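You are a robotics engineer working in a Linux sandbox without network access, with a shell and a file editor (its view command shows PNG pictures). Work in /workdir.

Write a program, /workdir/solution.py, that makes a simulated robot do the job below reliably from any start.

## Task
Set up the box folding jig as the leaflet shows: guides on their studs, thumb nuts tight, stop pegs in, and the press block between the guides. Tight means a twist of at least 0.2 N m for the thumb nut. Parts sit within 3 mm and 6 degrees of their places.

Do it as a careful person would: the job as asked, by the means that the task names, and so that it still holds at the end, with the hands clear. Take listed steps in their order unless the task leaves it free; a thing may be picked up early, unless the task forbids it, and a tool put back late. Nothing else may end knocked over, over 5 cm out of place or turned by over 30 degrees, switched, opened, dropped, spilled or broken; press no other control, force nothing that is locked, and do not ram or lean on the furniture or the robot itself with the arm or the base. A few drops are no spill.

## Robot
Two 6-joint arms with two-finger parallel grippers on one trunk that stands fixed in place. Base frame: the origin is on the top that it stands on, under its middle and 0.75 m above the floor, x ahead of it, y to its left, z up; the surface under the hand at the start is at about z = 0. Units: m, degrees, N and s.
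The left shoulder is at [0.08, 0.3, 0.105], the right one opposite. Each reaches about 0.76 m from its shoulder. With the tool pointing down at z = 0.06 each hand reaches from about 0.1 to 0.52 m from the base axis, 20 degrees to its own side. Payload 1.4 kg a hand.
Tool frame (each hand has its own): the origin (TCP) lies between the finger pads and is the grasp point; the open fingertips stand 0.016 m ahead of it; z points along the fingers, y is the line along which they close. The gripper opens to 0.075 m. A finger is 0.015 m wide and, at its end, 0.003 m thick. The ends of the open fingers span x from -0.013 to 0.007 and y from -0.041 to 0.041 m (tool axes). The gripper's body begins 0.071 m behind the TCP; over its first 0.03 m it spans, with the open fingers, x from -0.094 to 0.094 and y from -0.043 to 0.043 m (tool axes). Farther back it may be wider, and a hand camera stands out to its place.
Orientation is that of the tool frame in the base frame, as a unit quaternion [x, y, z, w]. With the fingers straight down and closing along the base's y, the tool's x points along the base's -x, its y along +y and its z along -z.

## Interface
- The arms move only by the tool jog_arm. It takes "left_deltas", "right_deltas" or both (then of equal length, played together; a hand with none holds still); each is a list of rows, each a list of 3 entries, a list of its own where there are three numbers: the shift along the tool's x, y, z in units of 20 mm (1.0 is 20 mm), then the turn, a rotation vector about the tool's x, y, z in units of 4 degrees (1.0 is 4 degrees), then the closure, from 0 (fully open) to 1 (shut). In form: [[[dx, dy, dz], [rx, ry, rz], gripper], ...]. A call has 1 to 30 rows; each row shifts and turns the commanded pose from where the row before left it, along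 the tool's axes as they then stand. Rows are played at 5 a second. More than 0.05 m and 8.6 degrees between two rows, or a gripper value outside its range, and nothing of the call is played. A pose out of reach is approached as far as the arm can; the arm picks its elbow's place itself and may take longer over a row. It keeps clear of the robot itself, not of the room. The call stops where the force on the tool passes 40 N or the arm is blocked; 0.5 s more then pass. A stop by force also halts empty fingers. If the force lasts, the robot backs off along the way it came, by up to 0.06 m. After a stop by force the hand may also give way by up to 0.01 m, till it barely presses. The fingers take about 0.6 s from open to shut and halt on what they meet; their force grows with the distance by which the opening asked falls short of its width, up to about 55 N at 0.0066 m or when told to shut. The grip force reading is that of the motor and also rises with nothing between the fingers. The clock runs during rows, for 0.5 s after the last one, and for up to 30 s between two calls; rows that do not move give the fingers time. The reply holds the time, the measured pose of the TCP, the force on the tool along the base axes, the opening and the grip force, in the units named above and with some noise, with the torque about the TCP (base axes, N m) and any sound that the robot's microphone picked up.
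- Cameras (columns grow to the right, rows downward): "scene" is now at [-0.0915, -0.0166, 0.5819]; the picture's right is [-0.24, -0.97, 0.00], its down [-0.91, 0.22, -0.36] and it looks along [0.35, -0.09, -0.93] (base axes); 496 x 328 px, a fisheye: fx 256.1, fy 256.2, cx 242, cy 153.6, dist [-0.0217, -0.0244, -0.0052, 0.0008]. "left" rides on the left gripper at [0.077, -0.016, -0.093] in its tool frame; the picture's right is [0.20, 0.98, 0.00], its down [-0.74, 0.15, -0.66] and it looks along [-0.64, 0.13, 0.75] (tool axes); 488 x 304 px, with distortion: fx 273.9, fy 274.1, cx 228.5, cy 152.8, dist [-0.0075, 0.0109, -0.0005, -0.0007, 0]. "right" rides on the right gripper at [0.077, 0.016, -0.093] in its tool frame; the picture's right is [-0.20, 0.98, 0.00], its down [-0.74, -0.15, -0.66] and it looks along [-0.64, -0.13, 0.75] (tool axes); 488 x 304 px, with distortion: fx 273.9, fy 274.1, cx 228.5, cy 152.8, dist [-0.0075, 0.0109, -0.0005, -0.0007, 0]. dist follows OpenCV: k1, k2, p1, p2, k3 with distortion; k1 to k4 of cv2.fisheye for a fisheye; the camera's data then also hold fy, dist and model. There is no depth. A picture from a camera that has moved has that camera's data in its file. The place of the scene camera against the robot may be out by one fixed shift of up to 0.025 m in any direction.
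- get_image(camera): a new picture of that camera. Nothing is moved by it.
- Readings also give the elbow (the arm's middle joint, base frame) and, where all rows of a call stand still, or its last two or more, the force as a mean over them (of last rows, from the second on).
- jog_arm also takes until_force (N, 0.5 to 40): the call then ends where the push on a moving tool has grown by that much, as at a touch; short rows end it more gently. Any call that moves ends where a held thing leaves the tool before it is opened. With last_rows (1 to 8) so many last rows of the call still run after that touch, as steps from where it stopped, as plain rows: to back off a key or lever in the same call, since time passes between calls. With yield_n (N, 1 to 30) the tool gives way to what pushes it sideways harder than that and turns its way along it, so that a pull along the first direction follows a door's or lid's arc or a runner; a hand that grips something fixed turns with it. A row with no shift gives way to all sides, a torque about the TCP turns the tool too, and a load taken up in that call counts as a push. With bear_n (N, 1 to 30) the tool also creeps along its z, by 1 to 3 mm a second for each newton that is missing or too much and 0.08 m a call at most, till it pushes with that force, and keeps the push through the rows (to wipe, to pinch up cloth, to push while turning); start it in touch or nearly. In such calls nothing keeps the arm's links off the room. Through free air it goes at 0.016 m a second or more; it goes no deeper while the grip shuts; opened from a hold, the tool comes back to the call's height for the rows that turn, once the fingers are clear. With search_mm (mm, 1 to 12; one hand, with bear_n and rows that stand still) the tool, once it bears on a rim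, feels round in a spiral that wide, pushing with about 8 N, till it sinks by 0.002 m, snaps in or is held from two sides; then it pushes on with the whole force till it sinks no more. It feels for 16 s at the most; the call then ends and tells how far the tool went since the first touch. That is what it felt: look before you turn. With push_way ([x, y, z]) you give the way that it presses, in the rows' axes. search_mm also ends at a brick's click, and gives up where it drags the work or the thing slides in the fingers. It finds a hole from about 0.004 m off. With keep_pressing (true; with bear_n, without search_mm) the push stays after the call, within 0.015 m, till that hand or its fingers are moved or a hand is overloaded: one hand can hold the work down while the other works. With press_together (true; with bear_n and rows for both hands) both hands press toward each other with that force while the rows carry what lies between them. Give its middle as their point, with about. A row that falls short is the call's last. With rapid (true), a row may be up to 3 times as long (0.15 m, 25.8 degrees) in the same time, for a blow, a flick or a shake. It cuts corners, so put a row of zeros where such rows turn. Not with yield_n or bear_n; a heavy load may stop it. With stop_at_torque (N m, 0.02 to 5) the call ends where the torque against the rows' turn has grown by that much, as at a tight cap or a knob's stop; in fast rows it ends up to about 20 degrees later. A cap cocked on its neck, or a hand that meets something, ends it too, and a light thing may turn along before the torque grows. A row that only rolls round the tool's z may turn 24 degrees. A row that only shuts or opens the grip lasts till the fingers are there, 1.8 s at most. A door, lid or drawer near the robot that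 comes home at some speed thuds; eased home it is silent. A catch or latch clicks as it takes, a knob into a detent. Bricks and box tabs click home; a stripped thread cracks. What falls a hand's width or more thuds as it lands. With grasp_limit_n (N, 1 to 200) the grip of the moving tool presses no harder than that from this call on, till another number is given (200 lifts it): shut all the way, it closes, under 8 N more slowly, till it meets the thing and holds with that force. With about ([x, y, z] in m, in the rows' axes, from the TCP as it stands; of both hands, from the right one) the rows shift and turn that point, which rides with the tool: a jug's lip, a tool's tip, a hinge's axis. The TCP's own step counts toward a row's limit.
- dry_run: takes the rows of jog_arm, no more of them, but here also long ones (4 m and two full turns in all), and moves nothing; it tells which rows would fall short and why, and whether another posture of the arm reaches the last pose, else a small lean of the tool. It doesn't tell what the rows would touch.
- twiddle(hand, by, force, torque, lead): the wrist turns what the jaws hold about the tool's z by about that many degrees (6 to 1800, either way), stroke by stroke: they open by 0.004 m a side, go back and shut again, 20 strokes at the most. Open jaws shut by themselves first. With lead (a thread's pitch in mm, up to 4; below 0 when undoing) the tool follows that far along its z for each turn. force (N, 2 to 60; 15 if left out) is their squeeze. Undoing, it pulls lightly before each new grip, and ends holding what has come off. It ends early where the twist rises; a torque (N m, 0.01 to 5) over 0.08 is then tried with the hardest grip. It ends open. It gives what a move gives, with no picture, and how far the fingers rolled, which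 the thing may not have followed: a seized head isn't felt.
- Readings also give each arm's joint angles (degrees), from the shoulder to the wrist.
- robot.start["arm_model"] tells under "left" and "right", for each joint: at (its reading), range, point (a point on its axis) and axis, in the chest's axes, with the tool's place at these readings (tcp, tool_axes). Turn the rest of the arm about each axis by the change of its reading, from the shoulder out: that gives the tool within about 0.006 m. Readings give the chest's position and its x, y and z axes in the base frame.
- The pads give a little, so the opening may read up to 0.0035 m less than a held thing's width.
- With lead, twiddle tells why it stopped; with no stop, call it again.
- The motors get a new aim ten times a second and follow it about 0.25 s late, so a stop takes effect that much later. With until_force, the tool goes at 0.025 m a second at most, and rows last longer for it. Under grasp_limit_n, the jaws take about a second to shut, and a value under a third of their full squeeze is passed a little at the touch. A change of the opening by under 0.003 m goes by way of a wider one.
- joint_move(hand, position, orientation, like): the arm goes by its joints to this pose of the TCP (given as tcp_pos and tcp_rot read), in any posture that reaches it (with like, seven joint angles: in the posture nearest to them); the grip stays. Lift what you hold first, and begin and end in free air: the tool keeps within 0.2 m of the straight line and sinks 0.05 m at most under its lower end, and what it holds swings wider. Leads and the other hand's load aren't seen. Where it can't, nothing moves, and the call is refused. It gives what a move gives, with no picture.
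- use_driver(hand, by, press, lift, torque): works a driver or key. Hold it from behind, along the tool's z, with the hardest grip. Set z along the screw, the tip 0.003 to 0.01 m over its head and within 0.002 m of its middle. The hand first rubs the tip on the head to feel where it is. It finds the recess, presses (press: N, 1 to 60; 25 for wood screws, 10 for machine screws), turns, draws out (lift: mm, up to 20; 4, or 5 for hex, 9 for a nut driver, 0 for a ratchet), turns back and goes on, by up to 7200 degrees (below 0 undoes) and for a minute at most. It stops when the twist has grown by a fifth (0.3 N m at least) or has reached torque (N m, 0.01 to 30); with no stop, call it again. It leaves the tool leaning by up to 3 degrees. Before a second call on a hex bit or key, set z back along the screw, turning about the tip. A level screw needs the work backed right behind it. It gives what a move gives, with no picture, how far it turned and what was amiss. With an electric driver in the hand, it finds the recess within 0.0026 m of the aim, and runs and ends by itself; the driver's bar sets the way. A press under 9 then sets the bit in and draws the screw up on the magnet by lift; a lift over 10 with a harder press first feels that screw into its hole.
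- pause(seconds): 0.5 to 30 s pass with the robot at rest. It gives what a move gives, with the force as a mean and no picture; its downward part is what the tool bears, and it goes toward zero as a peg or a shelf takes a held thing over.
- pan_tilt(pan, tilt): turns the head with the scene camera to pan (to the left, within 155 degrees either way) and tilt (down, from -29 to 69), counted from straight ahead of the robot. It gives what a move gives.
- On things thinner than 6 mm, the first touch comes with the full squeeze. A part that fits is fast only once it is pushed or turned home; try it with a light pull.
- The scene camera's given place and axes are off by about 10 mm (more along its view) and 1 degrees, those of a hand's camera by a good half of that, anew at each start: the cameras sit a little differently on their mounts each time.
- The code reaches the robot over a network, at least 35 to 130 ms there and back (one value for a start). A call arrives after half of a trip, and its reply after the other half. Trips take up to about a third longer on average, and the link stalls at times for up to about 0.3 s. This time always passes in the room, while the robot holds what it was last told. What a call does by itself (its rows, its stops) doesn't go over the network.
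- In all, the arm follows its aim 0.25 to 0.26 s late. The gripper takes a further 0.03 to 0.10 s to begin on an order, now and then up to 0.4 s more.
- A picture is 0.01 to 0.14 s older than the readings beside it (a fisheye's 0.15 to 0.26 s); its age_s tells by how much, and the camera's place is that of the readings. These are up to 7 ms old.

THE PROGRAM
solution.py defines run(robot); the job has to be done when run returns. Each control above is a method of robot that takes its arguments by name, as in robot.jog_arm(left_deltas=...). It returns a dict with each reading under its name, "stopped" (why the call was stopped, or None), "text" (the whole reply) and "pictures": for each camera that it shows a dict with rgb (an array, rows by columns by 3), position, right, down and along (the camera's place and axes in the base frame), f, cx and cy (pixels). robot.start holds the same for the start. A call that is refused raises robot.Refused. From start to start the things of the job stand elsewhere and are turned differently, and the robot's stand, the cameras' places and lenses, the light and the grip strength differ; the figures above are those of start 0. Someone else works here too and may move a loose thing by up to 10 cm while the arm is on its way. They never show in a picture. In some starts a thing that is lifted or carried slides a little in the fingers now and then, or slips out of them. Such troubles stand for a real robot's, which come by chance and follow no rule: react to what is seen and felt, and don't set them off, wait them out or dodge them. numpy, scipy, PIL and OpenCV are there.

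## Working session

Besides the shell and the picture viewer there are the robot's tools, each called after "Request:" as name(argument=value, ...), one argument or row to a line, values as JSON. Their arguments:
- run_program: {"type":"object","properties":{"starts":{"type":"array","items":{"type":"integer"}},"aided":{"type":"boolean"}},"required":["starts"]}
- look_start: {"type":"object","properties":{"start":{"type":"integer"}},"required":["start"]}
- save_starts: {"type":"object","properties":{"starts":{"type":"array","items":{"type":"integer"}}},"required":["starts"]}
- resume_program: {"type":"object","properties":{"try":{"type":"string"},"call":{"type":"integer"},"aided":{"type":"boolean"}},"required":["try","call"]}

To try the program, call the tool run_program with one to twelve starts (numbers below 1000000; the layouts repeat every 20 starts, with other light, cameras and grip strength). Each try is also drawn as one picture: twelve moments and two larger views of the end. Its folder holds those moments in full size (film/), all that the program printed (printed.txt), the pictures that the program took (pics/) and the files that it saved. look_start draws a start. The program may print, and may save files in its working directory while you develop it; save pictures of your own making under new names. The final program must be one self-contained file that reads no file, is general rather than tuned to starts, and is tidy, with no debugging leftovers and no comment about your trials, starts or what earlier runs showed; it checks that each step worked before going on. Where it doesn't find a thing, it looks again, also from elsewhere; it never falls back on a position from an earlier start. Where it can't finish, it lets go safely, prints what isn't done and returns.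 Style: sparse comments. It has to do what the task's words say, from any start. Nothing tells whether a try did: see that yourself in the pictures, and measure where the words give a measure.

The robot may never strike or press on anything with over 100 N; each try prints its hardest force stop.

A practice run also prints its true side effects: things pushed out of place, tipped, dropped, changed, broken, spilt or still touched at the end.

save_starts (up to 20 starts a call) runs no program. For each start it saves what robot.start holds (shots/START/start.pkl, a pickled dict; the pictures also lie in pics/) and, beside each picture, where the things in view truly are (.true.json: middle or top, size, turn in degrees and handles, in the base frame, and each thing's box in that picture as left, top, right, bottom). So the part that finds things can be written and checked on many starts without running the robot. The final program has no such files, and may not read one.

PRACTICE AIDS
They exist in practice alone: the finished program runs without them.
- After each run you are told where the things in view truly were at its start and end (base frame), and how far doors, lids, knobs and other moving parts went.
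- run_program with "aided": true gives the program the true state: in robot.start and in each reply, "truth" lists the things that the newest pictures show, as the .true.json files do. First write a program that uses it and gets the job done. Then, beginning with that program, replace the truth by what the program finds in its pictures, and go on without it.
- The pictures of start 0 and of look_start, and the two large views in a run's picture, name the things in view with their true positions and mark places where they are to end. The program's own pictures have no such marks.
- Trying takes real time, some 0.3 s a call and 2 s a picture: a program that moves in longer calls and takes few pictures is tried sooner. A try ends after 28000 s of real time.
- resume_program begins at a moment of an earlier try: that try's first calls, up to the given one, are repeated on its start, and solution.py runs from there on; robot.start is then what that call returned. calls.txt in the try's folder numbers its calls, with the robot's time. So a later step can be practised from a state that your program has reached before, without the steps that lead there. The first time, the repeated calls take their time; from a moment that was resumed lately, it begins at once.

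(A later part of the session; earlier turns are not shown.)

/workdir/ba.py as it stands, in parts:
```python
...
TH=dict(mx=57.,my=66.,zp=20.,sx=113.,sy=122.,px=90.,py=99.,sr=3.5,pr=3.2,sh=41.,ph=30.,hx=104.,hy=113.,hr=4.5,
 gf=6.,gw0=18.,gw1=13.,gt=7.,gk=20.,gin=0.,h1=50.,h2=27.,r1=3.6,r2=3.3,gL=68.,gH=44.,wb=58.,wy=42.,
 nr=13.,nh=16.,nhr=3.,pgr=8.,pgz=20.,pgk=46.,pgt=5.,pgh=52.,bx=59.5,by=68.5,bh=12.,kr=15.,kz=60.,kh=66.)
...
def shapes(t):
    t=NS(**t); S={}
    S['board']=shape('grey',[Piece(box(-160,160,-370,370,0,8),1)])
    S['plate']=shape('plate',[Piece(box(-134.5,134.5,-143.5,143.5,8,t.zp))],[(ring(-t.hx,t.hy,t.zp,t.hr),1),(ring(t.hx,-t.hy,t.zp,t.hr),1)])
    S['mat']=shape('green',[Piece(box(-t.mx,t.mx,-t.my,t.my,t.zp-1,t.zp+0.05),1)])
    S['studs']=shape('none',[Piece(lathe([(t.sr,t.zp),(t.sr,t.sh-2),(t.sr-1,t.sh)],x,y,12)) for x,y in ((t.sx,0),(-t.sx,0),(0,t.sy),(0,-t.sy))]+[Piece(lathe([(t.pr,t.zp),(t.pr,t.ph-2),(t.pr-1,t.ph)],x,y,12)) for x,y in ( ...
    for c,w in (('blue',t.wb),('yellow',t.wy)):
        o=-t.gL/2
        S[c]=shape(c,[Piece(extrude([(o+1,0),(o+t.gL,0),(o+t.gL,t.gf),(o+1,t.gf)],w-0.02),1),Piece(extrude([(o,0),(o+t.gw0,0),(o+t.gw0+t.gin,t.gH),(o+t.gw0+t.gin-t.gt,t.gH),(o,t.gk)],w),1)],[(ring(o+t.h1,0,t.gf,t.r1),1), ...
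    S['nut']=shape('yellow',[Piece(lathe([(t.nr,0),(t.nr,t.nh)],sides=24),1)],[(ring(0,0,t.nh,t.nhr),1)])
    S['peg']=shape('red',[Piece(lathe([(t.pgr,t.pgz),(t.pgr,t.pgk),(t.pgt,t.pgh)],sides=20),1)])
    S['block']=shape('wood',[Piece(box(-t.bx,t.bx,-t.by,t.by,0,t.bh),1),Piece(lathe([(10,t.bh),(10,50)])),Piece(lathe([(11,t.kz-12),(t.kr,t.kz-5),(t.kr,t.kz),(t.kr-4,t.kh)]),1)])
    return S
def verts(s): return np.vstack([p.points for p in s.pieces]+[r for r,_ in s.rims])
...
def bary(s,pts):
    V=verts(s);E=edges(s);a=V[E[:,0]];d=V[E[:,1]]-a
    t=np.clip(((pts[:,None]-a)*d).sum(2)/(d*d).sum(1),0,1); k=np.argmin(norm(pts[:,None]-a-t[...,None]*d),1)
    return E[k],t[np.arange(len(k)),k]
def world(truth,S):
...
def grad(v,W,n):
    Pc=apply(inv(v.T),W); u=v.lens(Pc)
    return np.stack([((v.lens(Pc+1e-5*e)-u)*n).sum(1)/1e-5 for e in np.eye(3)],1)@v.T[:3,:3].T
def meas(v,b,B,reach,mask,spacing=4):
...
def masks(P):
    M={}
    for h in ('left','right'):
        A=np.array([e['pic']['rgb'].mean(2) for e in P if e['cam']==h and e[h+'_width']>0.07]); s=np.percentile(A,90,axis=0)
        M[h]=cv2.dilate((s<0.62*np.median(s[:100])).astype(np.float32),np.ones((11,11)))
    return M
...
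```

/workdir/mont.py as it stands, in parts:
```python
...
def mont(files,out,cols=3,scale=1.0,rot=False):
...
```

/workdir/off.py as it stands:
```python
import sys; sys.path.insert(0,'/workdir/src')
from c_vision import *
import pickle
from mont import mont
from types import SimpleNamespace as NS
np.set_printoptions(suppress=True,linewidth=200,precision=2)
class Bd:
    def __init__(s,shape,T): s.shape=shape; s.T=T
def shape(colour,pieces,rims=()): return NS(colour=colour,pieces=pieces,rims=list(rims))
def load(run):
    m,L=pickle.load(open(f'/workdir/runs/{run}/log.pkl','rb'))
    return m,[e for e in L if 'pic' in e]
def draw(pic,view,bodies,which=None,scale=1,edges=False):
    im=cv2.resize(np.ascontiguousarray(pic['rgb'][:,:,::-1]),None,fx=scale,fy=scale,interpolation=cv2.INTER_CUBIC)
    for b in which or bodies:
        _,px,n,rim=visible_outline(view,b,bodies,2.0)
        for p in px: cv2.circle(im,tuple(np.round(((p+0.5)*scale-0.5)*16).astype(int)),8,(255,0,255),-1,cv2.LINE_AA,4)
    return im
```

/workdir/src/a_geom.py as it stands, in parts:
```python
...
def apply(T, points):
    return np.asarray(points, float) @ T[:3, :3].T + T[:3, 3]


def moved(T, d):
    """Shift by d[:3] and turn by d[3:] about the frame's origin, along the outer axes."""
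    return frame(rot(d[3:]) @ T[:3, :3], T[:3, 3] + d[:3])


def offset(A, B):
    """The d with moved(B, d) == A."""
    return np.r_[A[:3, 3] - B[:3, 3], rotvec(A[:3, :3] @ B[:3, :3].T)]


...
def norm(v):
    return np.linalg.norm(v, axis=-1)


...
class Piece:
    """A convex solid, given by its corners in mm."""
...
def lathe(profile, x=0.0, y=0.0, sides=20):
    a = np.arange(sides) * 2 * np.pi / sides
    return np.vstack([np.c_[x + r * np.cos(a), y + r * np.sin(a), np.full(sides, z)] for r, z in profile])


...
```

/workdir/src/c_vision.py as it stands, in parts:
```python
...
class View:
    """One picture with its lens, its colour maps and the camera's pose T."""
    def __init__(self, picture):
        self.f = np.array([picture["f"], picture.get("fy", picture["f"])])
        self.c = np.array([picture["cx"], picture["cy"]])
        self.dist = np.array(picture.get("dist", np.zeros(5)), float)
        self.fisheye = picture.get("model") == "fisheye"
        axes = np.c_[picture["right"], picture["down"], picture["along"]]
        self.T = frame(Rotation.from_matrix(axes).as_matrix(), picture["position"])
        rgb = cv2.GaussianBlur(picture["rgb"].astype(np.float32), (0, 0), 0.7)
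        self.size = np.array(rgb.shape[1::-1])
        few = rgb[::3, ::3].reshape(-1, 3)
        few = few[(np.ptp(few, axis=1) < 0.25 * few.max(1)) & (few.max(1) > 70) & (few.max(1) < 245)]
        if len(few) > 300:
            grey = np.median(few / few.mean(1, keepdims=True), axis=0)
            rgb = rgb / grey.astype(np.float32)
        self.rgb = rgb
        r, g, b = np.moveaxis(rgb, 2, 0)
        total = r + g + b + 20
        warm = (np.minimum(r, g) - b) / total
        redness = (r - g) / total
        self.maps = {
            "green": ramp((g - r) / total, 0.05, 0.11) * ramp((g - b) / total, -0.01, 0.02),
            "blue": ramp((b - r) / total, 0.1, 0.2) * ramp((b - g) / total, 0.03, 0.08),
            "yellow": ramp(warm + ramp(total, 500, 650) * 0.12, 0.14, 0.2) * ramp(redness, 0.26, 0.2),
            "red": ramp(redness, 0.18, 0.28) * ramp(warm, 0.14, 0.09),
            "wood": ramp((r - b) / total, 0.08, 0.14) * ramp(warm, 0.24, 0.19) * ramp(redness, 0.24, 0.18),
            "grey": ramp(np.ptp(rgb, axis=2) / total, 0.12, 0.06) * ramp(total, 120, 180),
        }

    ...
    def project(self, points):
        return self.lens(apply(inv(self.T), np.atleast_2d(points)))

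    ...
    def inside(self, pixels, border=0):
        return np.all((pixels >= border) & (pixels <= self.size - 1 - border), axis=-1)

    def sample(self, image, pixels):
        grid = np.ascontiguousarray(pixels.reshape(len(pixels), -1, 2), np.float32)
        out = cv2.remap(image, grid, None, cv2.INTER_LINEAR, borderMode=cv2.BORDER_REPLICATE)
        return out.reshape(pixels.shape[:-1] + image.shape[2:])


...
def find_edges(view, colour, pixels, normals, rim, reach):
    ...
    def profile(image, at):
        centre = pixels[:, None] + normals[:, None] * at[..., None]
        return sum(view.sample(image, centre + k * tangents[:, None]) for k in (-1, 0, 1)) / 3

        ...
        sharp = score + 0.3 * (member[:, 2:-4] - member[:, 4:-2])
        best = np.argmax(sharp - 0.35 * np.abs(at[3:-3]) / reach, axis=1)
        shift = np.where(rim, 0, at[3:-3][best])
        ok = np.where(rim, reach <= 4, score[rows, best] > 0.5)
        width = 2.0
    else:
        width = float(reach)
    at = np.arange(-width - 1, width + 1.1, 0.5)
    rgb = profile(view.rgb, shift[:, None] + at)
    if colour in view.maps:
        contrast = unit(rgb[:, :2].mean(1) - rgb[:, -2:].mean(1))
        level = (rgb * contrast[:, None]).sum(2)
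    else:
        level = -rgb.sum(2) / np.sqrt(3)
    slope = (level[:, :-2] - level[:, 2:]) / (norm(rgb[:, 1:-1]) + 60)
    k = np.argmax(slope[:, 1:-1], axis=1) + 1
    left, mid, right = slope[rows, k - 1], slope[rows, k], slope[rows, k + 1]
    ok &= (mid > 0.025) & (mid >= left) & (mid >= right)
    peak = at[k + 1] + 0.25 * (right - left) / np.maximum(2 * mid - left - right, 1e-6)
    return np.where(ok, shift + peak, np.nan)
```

View /tmp/a.png

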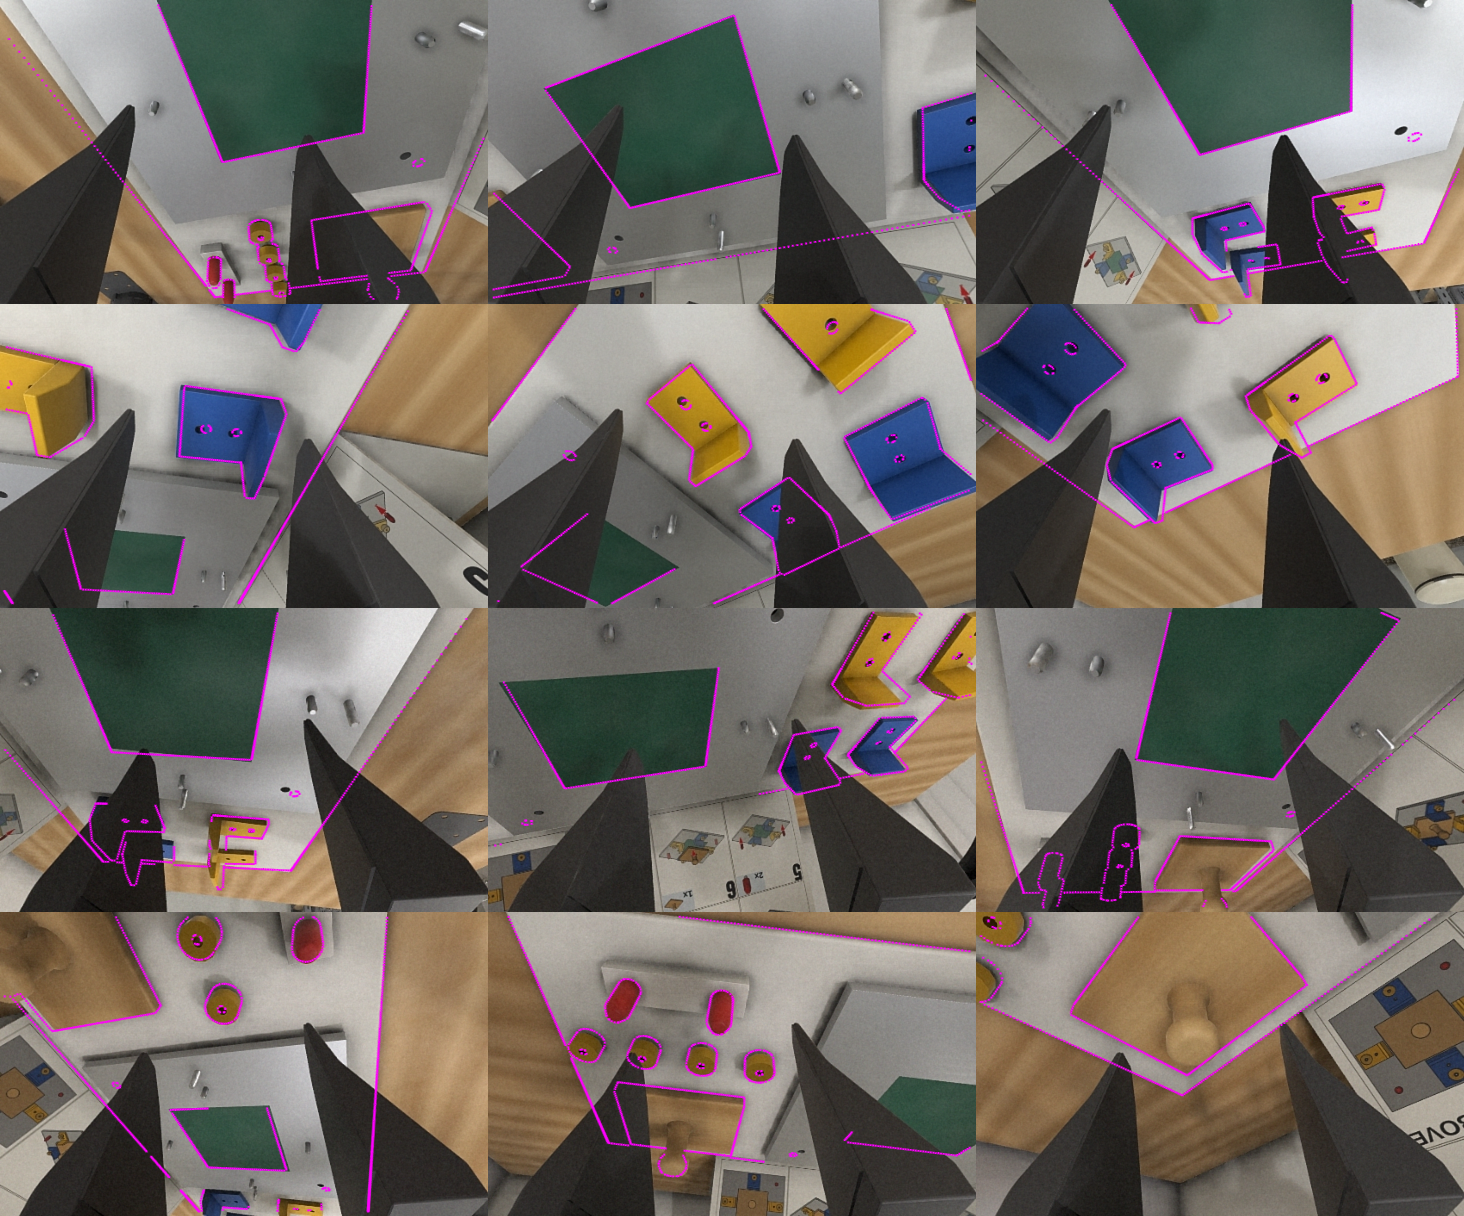

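```bash
cd /workdir; cat > ba2.py <<'E'
from ba import *
TH.update(hx=98.,hy=107.,h1=48.,h2=27.)
FIX={'sx','sy','px','py','sr','pr','sh','ph'}
K=[k for k in TH if k not in FIX]
D=pickle.load(open('/tmp/al.pkl','rb'))
runs=[]
for run,V in D:
    m,P=load(run); M=masks(P)
    tr={(t['name'],tuple(t['centre'])):t for e in P for t in e['truth'] if t['centre'][2]<0.1}
    B=world(list(tr.values()),shapes(TH)); Vs=[]
    for i,T in V:
        v=View(P[i]['pic']); v.T=T; v.i=i; v.mask=M[P[i]['cam']]; Vs.append(v)
    runs.append((run,B,Vs,P))
TH0=dict(TH)
for it in range(7):
    S=shapes(TH); dV={n:[] for n in S}
    for k in K:
        S2=shapes({**TH,k:TH[k]+0.01})
        for n in S: dV[n].append((verts(S2[n])-verts(S[n]))/0.01)
    dV={n:np.array(v) for n,v in dV.items()}
    n=len(K); 
    for run,B,Vs,P in runs:
        for b in B:
            b.shape=S[b.n]
            if b.free: b.k=n; n+=3
        for v in Vs: v.k=n; n+=6
    H=np.zeros((n,n)); g=np.zeros(n); allr={}
    for run,B,Vs,P in runs:
        for v in Vs:
            for b in B:
                m=meas(v,b,B,4 if it<3 else 3,v.mask,3)
                if m is None: continue
                W=apply(b.T,m[0]); G=grad(v,W,m[2]); E,t=bary(b.shape,m[0])
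                dP=dV[b.n][:,E[:,0]]*(1-t)[:,None]+dV[b.n][:,E[:,1]]*t[:,None]
                J=[(dP*(G@b.T[:3,:3])).sum(2).T,-G,-np.cross(W-v.T[:3,3],G)]; idx=list(range(len(K)))+list(range(v.k,v.k+6))
                if b.free: J+= [G[:,:2],np.cross(W-b.T[:3,3],G)[:,2:]]; idx+=list(range(b.k,b.k+3))
                J=np.hstack(J); w=1/(1+(m[3]/(1.5 if it<3 else 0.6))**2)**2
                H[np.ix_(idx,idx)]+=J.T@(J*w[:,None]); g[idx]+=J.T@(w*m[3]); allr.setdefault(b.n,[]).append(m[3])
        for b in B:
            if b.free:
                e=offset(b.T,b.T0)[[0,1,5]]; w=np.array([1/0.0003**2*30,1/0.0003**2*30,1/0.006**2*30 if b.n not in('nut','peg') else 1e8])
                H[b.k:b.k+3,b.k:b.k+3]+=np.diag(w); g[b.k:b.k+3]-=w*e
    for i,k in enumerate(K): H[i,i]+=0.1
    H+=np.eye(n)*1e-3
    d=np.linalg.solve(H,g)
    for i,k in enumerate(K): TH[k]+=float(np.clip(d[i],-2,2))
    for run,B,Vs,P in runs:
        for b in B:
            if b.free: b.T=moved(b.T,np.r_[d[b.k:b.k+2],0,0,0,d[b.k+2]])
        for v in Vs: v.T=moved(v.T,d[v.k:v.k+6])
    print(it,{k:(len(np.concatenate(r)),round(float(np.median(np.concatenate(r))),2),round(float(np.median(np.abs(np.concatenate(r)))),2)) for k,r in allr.items()})
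print({k:round(v,2) for k,v in TH.items()})
for run,B,Vs,P in runs:
    for b in B:
        if b.free: print(b.n,offset(b.T,b.T0)[[0,1,5]]*[1000,1000,57.3],end='; ')
pickle.dump((TH,[(run,[(v.i,v.T) for v in Vs],[b.T for b in B]) for run,B,Vs,P in runs]),open('ba.pkl','wb'))
run,B,Vs,P=runs[0]
mont([draw(P[v.i]['pic'],v,B,scale=2)[:420,100:800] for v in Vs if v.i in (30,36,44,56,92,98,110,4)],'/tmp/a.png',2)
E
time python3 ba2.py
```

```text
0 {'board': (7119, -0.03, 0.1), 'plate': (355, 0.41, 0.8), 'mat': (11301, 0.06, 0.17), 'peg': (2061, -0.57, 0.73), 'block': (6735, -0.17, 0.37), 'nut': (5067, -0.85, 1.22), 'blue': (11348, -0.03, 0.48), 'yellow': (6857, 0.03, 0.58)}
1 {'board': (7251, -0.08, 0.14), 'plate': (382, 0.3, 0.79), 'mat': (11358, 0.04, 0.13), 'peg': (2074, -0.1, 0.28), 'block': (6844, -0.08, 0.29), 'nut': (5170, -0.37, 0.71), 'blue': (11561, -0.05, 0.35), 'yellow': (7205, -0.02, 0.43)}
2 {'board': (7334, -0.11, 0.15), 'plate': (406, 0.39, 1.0), 'mat': (11459, 0.02, 0.1), 'peg': (2069, -0.02, 0.21), 'block': (6864, -0.06, 0.27), 'nut': (5257, -0.24, 0.58), 'blue': (11674, -0.04, 0.28), 'yellow': (7381, -0.03, 0.33)}
3 {'board': (7336, -0.12, 0.16), 'plate': (411, 0.23, 1.06), 'mat': (11444, 0.01, 0.09), 'peg': (2069, -0.01, 0.2), 'block': (6837, -0.04, 0.25), 'nut': (5269, -0.18, 0.54), 'blue': (11662, -0.04, 0.22), 'yellow': (7379, -0.01, 0.28)}
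4 {'board': (7343, -0.1, 0.13), 'plate': (398, 0.1, 0.95), 'mat': (11455, 0.0, 0.08), 'peg': (2086, -0.01, 0.21), 'block': (6827, -0.05, 0.24), 'nut': (5282, -0.19, 0.53), 'blue': (11712, -0.04, 0.2), 'yellow': (7441, -0.01, 0.26)}
5 {'board': (7349, -0.09, 0.12), 'plate': (419, -0.11, 0.93), 'mat': (11465, -0.0, 0.08), 'peg': (2077, -0.01, 0.19), 'block': (6839, -0.04, 0.24), 'nut': (5287, -0.2, 0.54), 'blue': (11772, -0.05, 0.18), 'yellow': (7480, -0.02, 0.25)}
6 {'board': (7356, -0.08, 0.12), 'plate': (423, -0.26, 0.83), 'mat': (11463, -0.0, 0.08), 'peg': (2078, -0.01, 0.19), 'block': (6824, -0.04, 0.24), 'nut': (5261, -0.22, 0.53), 'blue': (11847, -0.05, 0.18), 'yellow': (7530, -0.02, 0.25)}
{'mx': 59.63, 'my': 68.59, 'zp': 20.06, 'sx': 113.0, 'sy': 122.0, 'px': 90.0, 'py': 99.0, 'sr': 3.5, 'pr': 3.2, 'sh': 41.0, 'ph': 30.0, 'hx': 96.66, 'hy': 105.88, 'hr': 2.97, 'gf': 7.95, 'gw0': 13.13, 'gw1': 13.0, 'gt': 5.53, 'gk': 22.94, 'gin': -0.04, 'h1': 51.46, 'h2': 27.67, 'r1': 3.04, 'r2': 3.05, 'gL': 67.2, 'gH': 43.33, 'wb': 57.16, 'wy': 41.37, 'nr': 12.24, 'nh': 16.44, 'nhr': 2.71, 'pgr': 7.62, 'pgz': 20.28, 'pgk': 43.5, 'pgt': 5.11, 'pgh': 51.24, 'bx': 58.18, 'by': 67.9, 'bh': 11.18, 'kr': 17.75, 'kz': 59.49, 'kh': 65.25}
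blue [ 0.01  0.02 -0.13]; blue [0.03 0.18 0.03]; yellow [-0.06 -0.03  0.01]; yellow [-0.07  0.15  0.04]; peg [-0.04  0.04  0.  ]; peg [-0.05 -0.04  0.  ]; block [ 0.02 -0.18  0.04]; nut [-0.02  0.02 -0.  ]; nut [0.   0.01 0.  ]; nut [ 0.03 -0.01 -0.  ]; nut [ 0.   -0.02 -0.  ]; blue [ 0.05  0.14 -0.03]; blue [ 0.07  0.12 -0.  ]; yellow [-0.08 -0.08 -0.01]; yellow [-0.07  0.1   0.04]; peg [-0.03  0.05  0.  ]; peg [-0.04 -0.05  0.  ]; block [ 0.05 -0.15  0.04]; nut [-0.02  0.01  0.  ]; nut [-0.01  0.    0.  ]; nut [ 0.02 -0.01  0.  ]; nut [ 0.   -0.02  0.  ]; 
real	0m32.943s
user	0m31.779s
sys	0m1.320s
```

View /tmp/a.png

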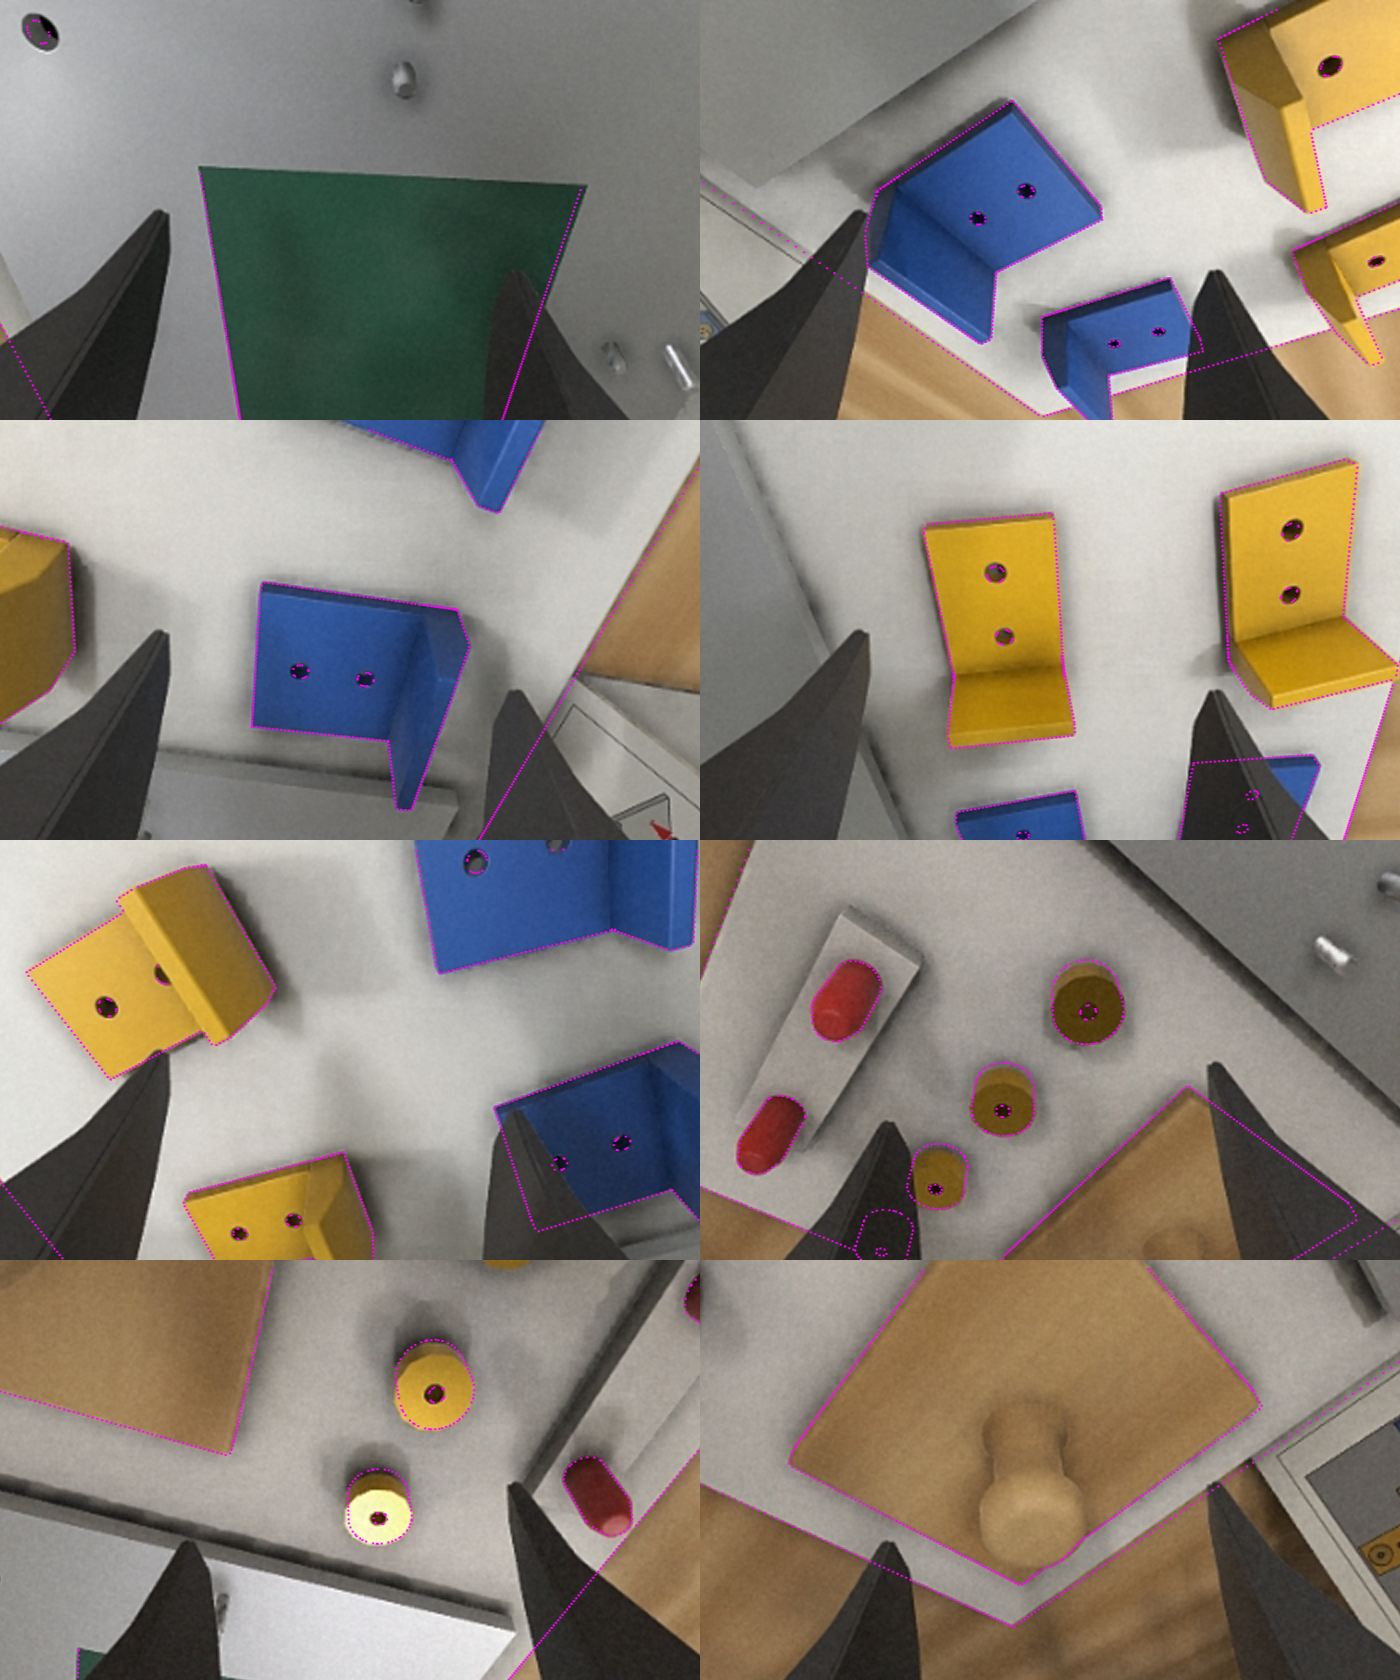

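```bash
cd /workdir; cat > t3.py <<'E'
from ba import *
TH,R=pickle.load(open('ba.pkl','rb'))
ims=[]
for ri,(run,V,BT) in enumerate(R):
  m,P=load(run)
  c=[]
  for i,T in V:
    v=View(P[i]['pic']); v.T=T
    for y in (-0.184,-0.236,-0.288):
        w=np.array([0.317,y,0.016]); p=v.project(w)[0]; d=w-T[:3,3]
        if v.inside(p,30) and v.maps['yellow'][int(p[1]),int(p[0])]>0.5: c.append((-d[2]/norm(d),norm(d),i,p))
  c.sort(key=lambda a:a[0]+a[1]*2)
  for el,dd,i,p in c[:6]:
    x,y=p.astype(int); ims.append((255*(P[i]['pic']['rgb'][y-28:y+28,x-28:x+28,::-1]/255.)**0.7).astype(np.uint8)[::-1,::-1])
# orthophotos at several heights
for (x,y) in ((-0.1,0),(0,0.11),(-0.097,0.106)):
  for z in ((0.020,0.028,0.032,0.041) if y!=0.106 else (0.02,)):
    A=[]
    for run,V,BT in R:
      m,P=load(run); M=masks(P)
      for i,T in V:
        if P[i]['tag']!='plate': continue
        v=View(P[i]['pic']); v.T=T
        gx,gy=np.meshgrid(np.linspace(-0.028,0.028,281),np.linspace(-0.028,0.028,281),indexing='ij')
        W=np.c_[0.365+x+gx.ravel(),0.055+y+gy.ravel(),np.full(gx.size,z)]
        if norm(W.mean(0)-T[:3,3])>0.27: continue
        px=v.project(W).reshape(281,281,2)
        im=v.sample(v.rgb,px).mean(2); ok=v.inside(px)&(v.sample(M[P[i]['cam']],px)<0.1)
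        g=np.hypot(cv2.Sobel(im,cv2.CV_32F,1,0),cv2.Sobel(im,cv2.CV_32F,0,1))/im
        A.append(np.where(ok,g,np.nan))
    a=np.nanmedian(A,0); a=np.clip(a/np.nanmax(a)*255,0,255).astype(np.uint8); a=cv2.cvtColor(a,cv2.COLOR_GRAY2BGR)
    for k in range(-20,21,10): cv2.line(a,(0,140+5*k),(8,140+5*k),(0,0,255)); cv2.line(a,(140+5*k,0),(140+5*k,8),(0,0,255))
    ims.append(a)
ims=[cv2.resize(a,(281,281),interpolation=cv2.INTER_CUBIC) for a in ims]
mont(ims,'/tmp/a.png',6)
E
python3 t3.py 2>/dev/null
```

```text
(no output)
```

View /tmp/a.png

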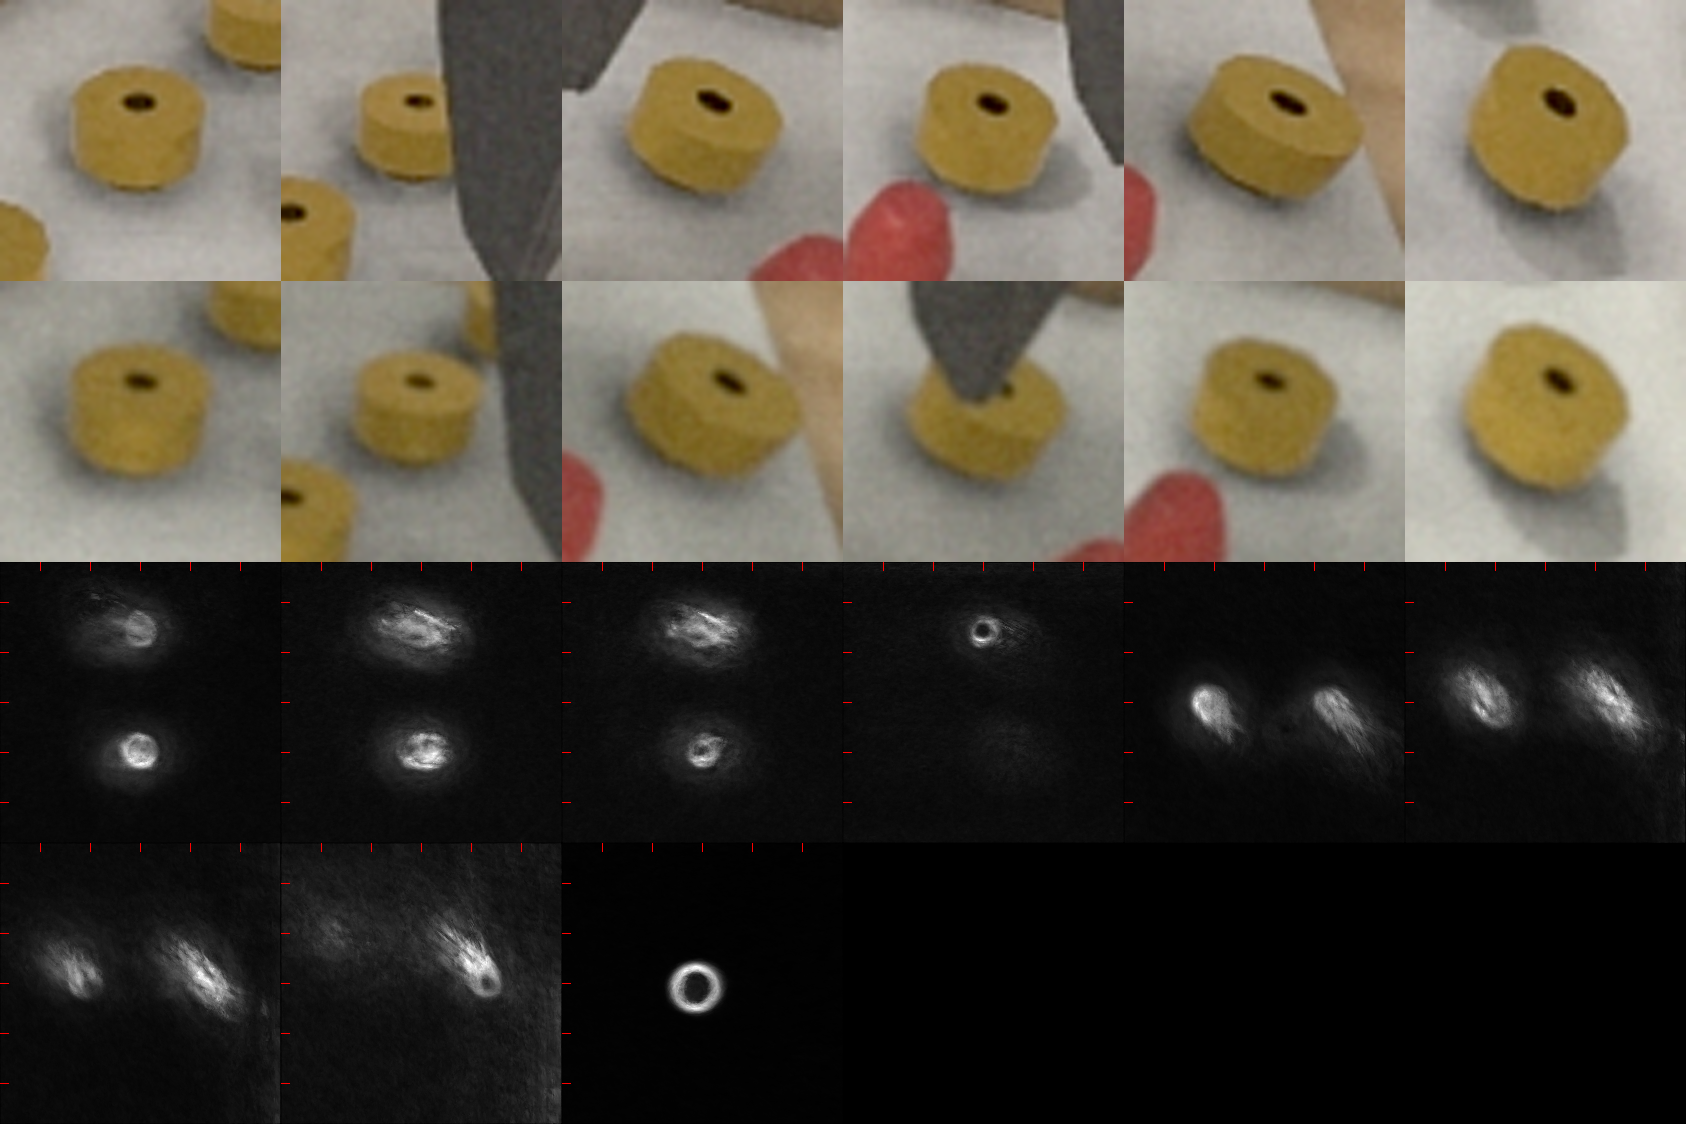

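```bash
cd /workdir; python3 - <<'E'
s=open('ba.py').read()
s=s.replace("t.zp-1,t.zp+0.05","t.zp+0.0,t.zp+0.1")
s=s.replace("[Piece(lathe([(t.nr,0),(t.nr,t.nh)],sides=24),1)]","[Piece(lathe([(t.nr,t.nb),(t.nr,t.nh)],sides=24),1),Piece(lathe([(t.nbr,0),(t.nbr,t.nb+0.1)],sides=16))]")
s=s.replace("nr=13.,","nr=13.,nb=4.,nbr=8.,")
open('ba.py','w').write(s)
s=open('ba2.py').read()
s=s.replace("TH.update(hx=98.,hy=107.,h1=48.,h2=27.)","TH.update(pickle.load(open('ba.pkl','rb'))[0]); TH.update(hx=96.,hy=105.,hr=4.,r1=3.4,r2=3.4,nhr=3.,nh=16.,nr=12.7)")
s=s.replace("D=pickle.load(open('/tmp/al.pkl','rb'))","D=[r[:2] for r in pickle.load(open('ba.pkl','rb'))[1]]")
open('ba2.py','w').write(s)
s=open('src/c_vision.py').read()
s=s.replace("""        rgb = cv2.GaussianBlur(picture["rgb"].astype(np.float32), (0, 0), 0.7)
""","""        light = cv2.GaussianBlur((picture["rgb"].astype(np.float32) / 255) ** 2.2, (0, 0), 0.7)
        rgb = 255 * light ** (1 / 2.2)
""")
s=s.replace("        self.rgb = rgb\n","        self.rgb, self.light = rgb, light\n")
s=s.replace("rgb = profile(view.rgb, shift[:, None] + at)","rgb = profile(view.light, shift[:, None] + at)")
s=s.replace("(norm(rgb[:, 1:-1]) + 60)","(norm(rgb).mean(1, keepdims=True) + 0.02)").replace("(mid > 0.025)","(mid > 0.05)")
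open('src/c_vision.py','w').write(s)
E
python3 ba2.py | cut -c1-900; python3 t3.py 2>/dev/null; python3 -c "
import cv2; a=cv2.imread('/tmp/a.png'); cv2.imwrite('/tmp/b.png',a[562:])"
```

```text
0 {'board': (7355, -0.37, 0.37), 'plate': (662, -0.36, 0.55), 'mat': (13791, 0.41, 0.41), 'peg': (1872, 0.49, 0.5), 'block': (6599, 0.11, 0.31), 'nut': (4942, -0.11, 0.47), 'blue': (11355, 0.21, 0.33), 'yellow': (6970, 0.14, 0.43)}
1 {'board': (7310, -0.14, 0.16), 'plate': (729, -0.12, 0.36), 'mat': (13830, 0.02, 0.09), 'peg': (1941, 0.05, 0.16), 'block': (6605, -0.04, 0.27), 'nut': (4876, -0.04, 0.22), 'blue': (11421, -0.0, 0.16), 'yellow': (7009, 0.03, 0.27)}
2 {'board': (7329, -0.12, 0.14), 'plate': (750, -0.01, 0.32), 'mat': (13826, 0.01, 0.08), 'peg': (1948, 0.01, 0.14), 'block': (6617, -0.05, 0.28), 'nut': (4846, -0.01, 0.19), 'blue': (11423, -0.02, 0.16), 'yellow': (7024, 0.01, 0.25)}
3 {'board': (7329, -0.12, 0.14), 'plate': (757, -0.0, 0.3), 'mat': (13840, 0.0, 0.08), 'peg': (1996, 0.01, 0.14), 'block': (6592, -0.06, 0.28), 'nut': (4835, -0.0, 0.2), 'blue': (11371, -0.02, 0.16), 'yellow': (6989, 0.01, 0.25)}
4 {'board': (7323, -0.1, 0.12), 'plate': (758, 0.0, 0.28), 'mat': (13840, 0.0, 0.08), 'peg': (1990, 0.0, 0.13), 'block': (6586, -0.06, 0.29), 'nut': (4813, -0.01, 0.2), 'blue': (11403, -0.03, 0.16), 'yellow': (7018, -0.01, 0.25)}
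5 {'board': (7323, -0.09, 0.12), 'plate': (754, 0.01, 0.27), 'mat': (13835, 0.0, 0.07), 'peg': (2006, -0.0, 0.13), 'block': (6592, -0.05, 0.29), 'nut': (4796, -0.01, 0.19), 'blue': (11380, -0.03, 0.15), 'yellow': (6982, -0.02, 0.25)}
6 {'board': (7321, -0.09, 0.11), 'plate': (749, 0.01, 0.26), 'mat': (13835, 0.0, 0.07), 'peg': (2000, -0.0, 0.13), 'block': (6578, -0.05, 0.28), 'nut': (4795, -0.01, 0.19), 'blue': (11360, -0.03, 0.15), 'yellow': (6961, -0.02, 0.24)}
{'mx': 60.15, 'my': 69.11, 'zp': 20.52, 'sx': 113.0, 'sy': 122.0, 'px': 90.0, 'py': 99.0, 'sr': 3.5, 'pr': 3.2, 'sh': 41.0, 'ph': 30.0, 'hx': 96.13, 'hy': 104.9, 'hr': 4.52, 'gf': 8.75, 'gw0': 13.65, 'gw1': 13.0, 'gt': 5.82, 'gk': 24.15, 'gin': -0.11, 'h1': 52.02, 'h2': 28.1, 'r1': 3.6, 'r2': 3.46, 'gL': 67.58, 'gH': 44.19, 'wb': 57.51, 'wy': 41.63, 'nr': 12.78, 'nb': 5.9, 'nbr': 8.0, 'nh': 16.95, 'nhr': 3.27, 'pgr': 7.96, 'pgz': 20.75, 'pgk': 44.33, 'pgt': 5.34, 'pgh': 52.05, 'bx': 58.19, 'by': 67.82, 'bh': 12.09, 'kr': 17.95, 'kz': 60.27, 'kh': 65.95}
blue [ 0.06 -0.06 -0.11]; blue [0.05 0.23 0.05]; yellow [-0.09 -0.04 -0.02]; yellow [-0.12  0.21  0.01]; peg [-0.04  0.03 -0.  ]; peg [-0.04 -0.05  0.  ]; block [ 0.04 -0.15  0.01]; nut [-0.03  0.02  0.  ]; nut [-0.01 -0.01  0.  ]; nut [ 0.03 -0.02  0.  ]; nut [ 0.   -0.05 -0.  ]; blue [ 0.05  0.12 -0.01]; blue [0.06 0.15 0.03]; yellow [-0.09 -0.1  -0.03]; yellow [-0.07  0.13  0.01]; peg [-0.05  0.05  0.  ]; peg [-0.06 -0.05  0.  ]; block [ 0.03 -0.15  0.02]; nut [-0.03  0.01 -0.  ]; nut [-0. -0.  0.]; nut [ 0.03 -0.01  0.  ]; nut [ 0.   -0.05 -0.  ]; 
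```

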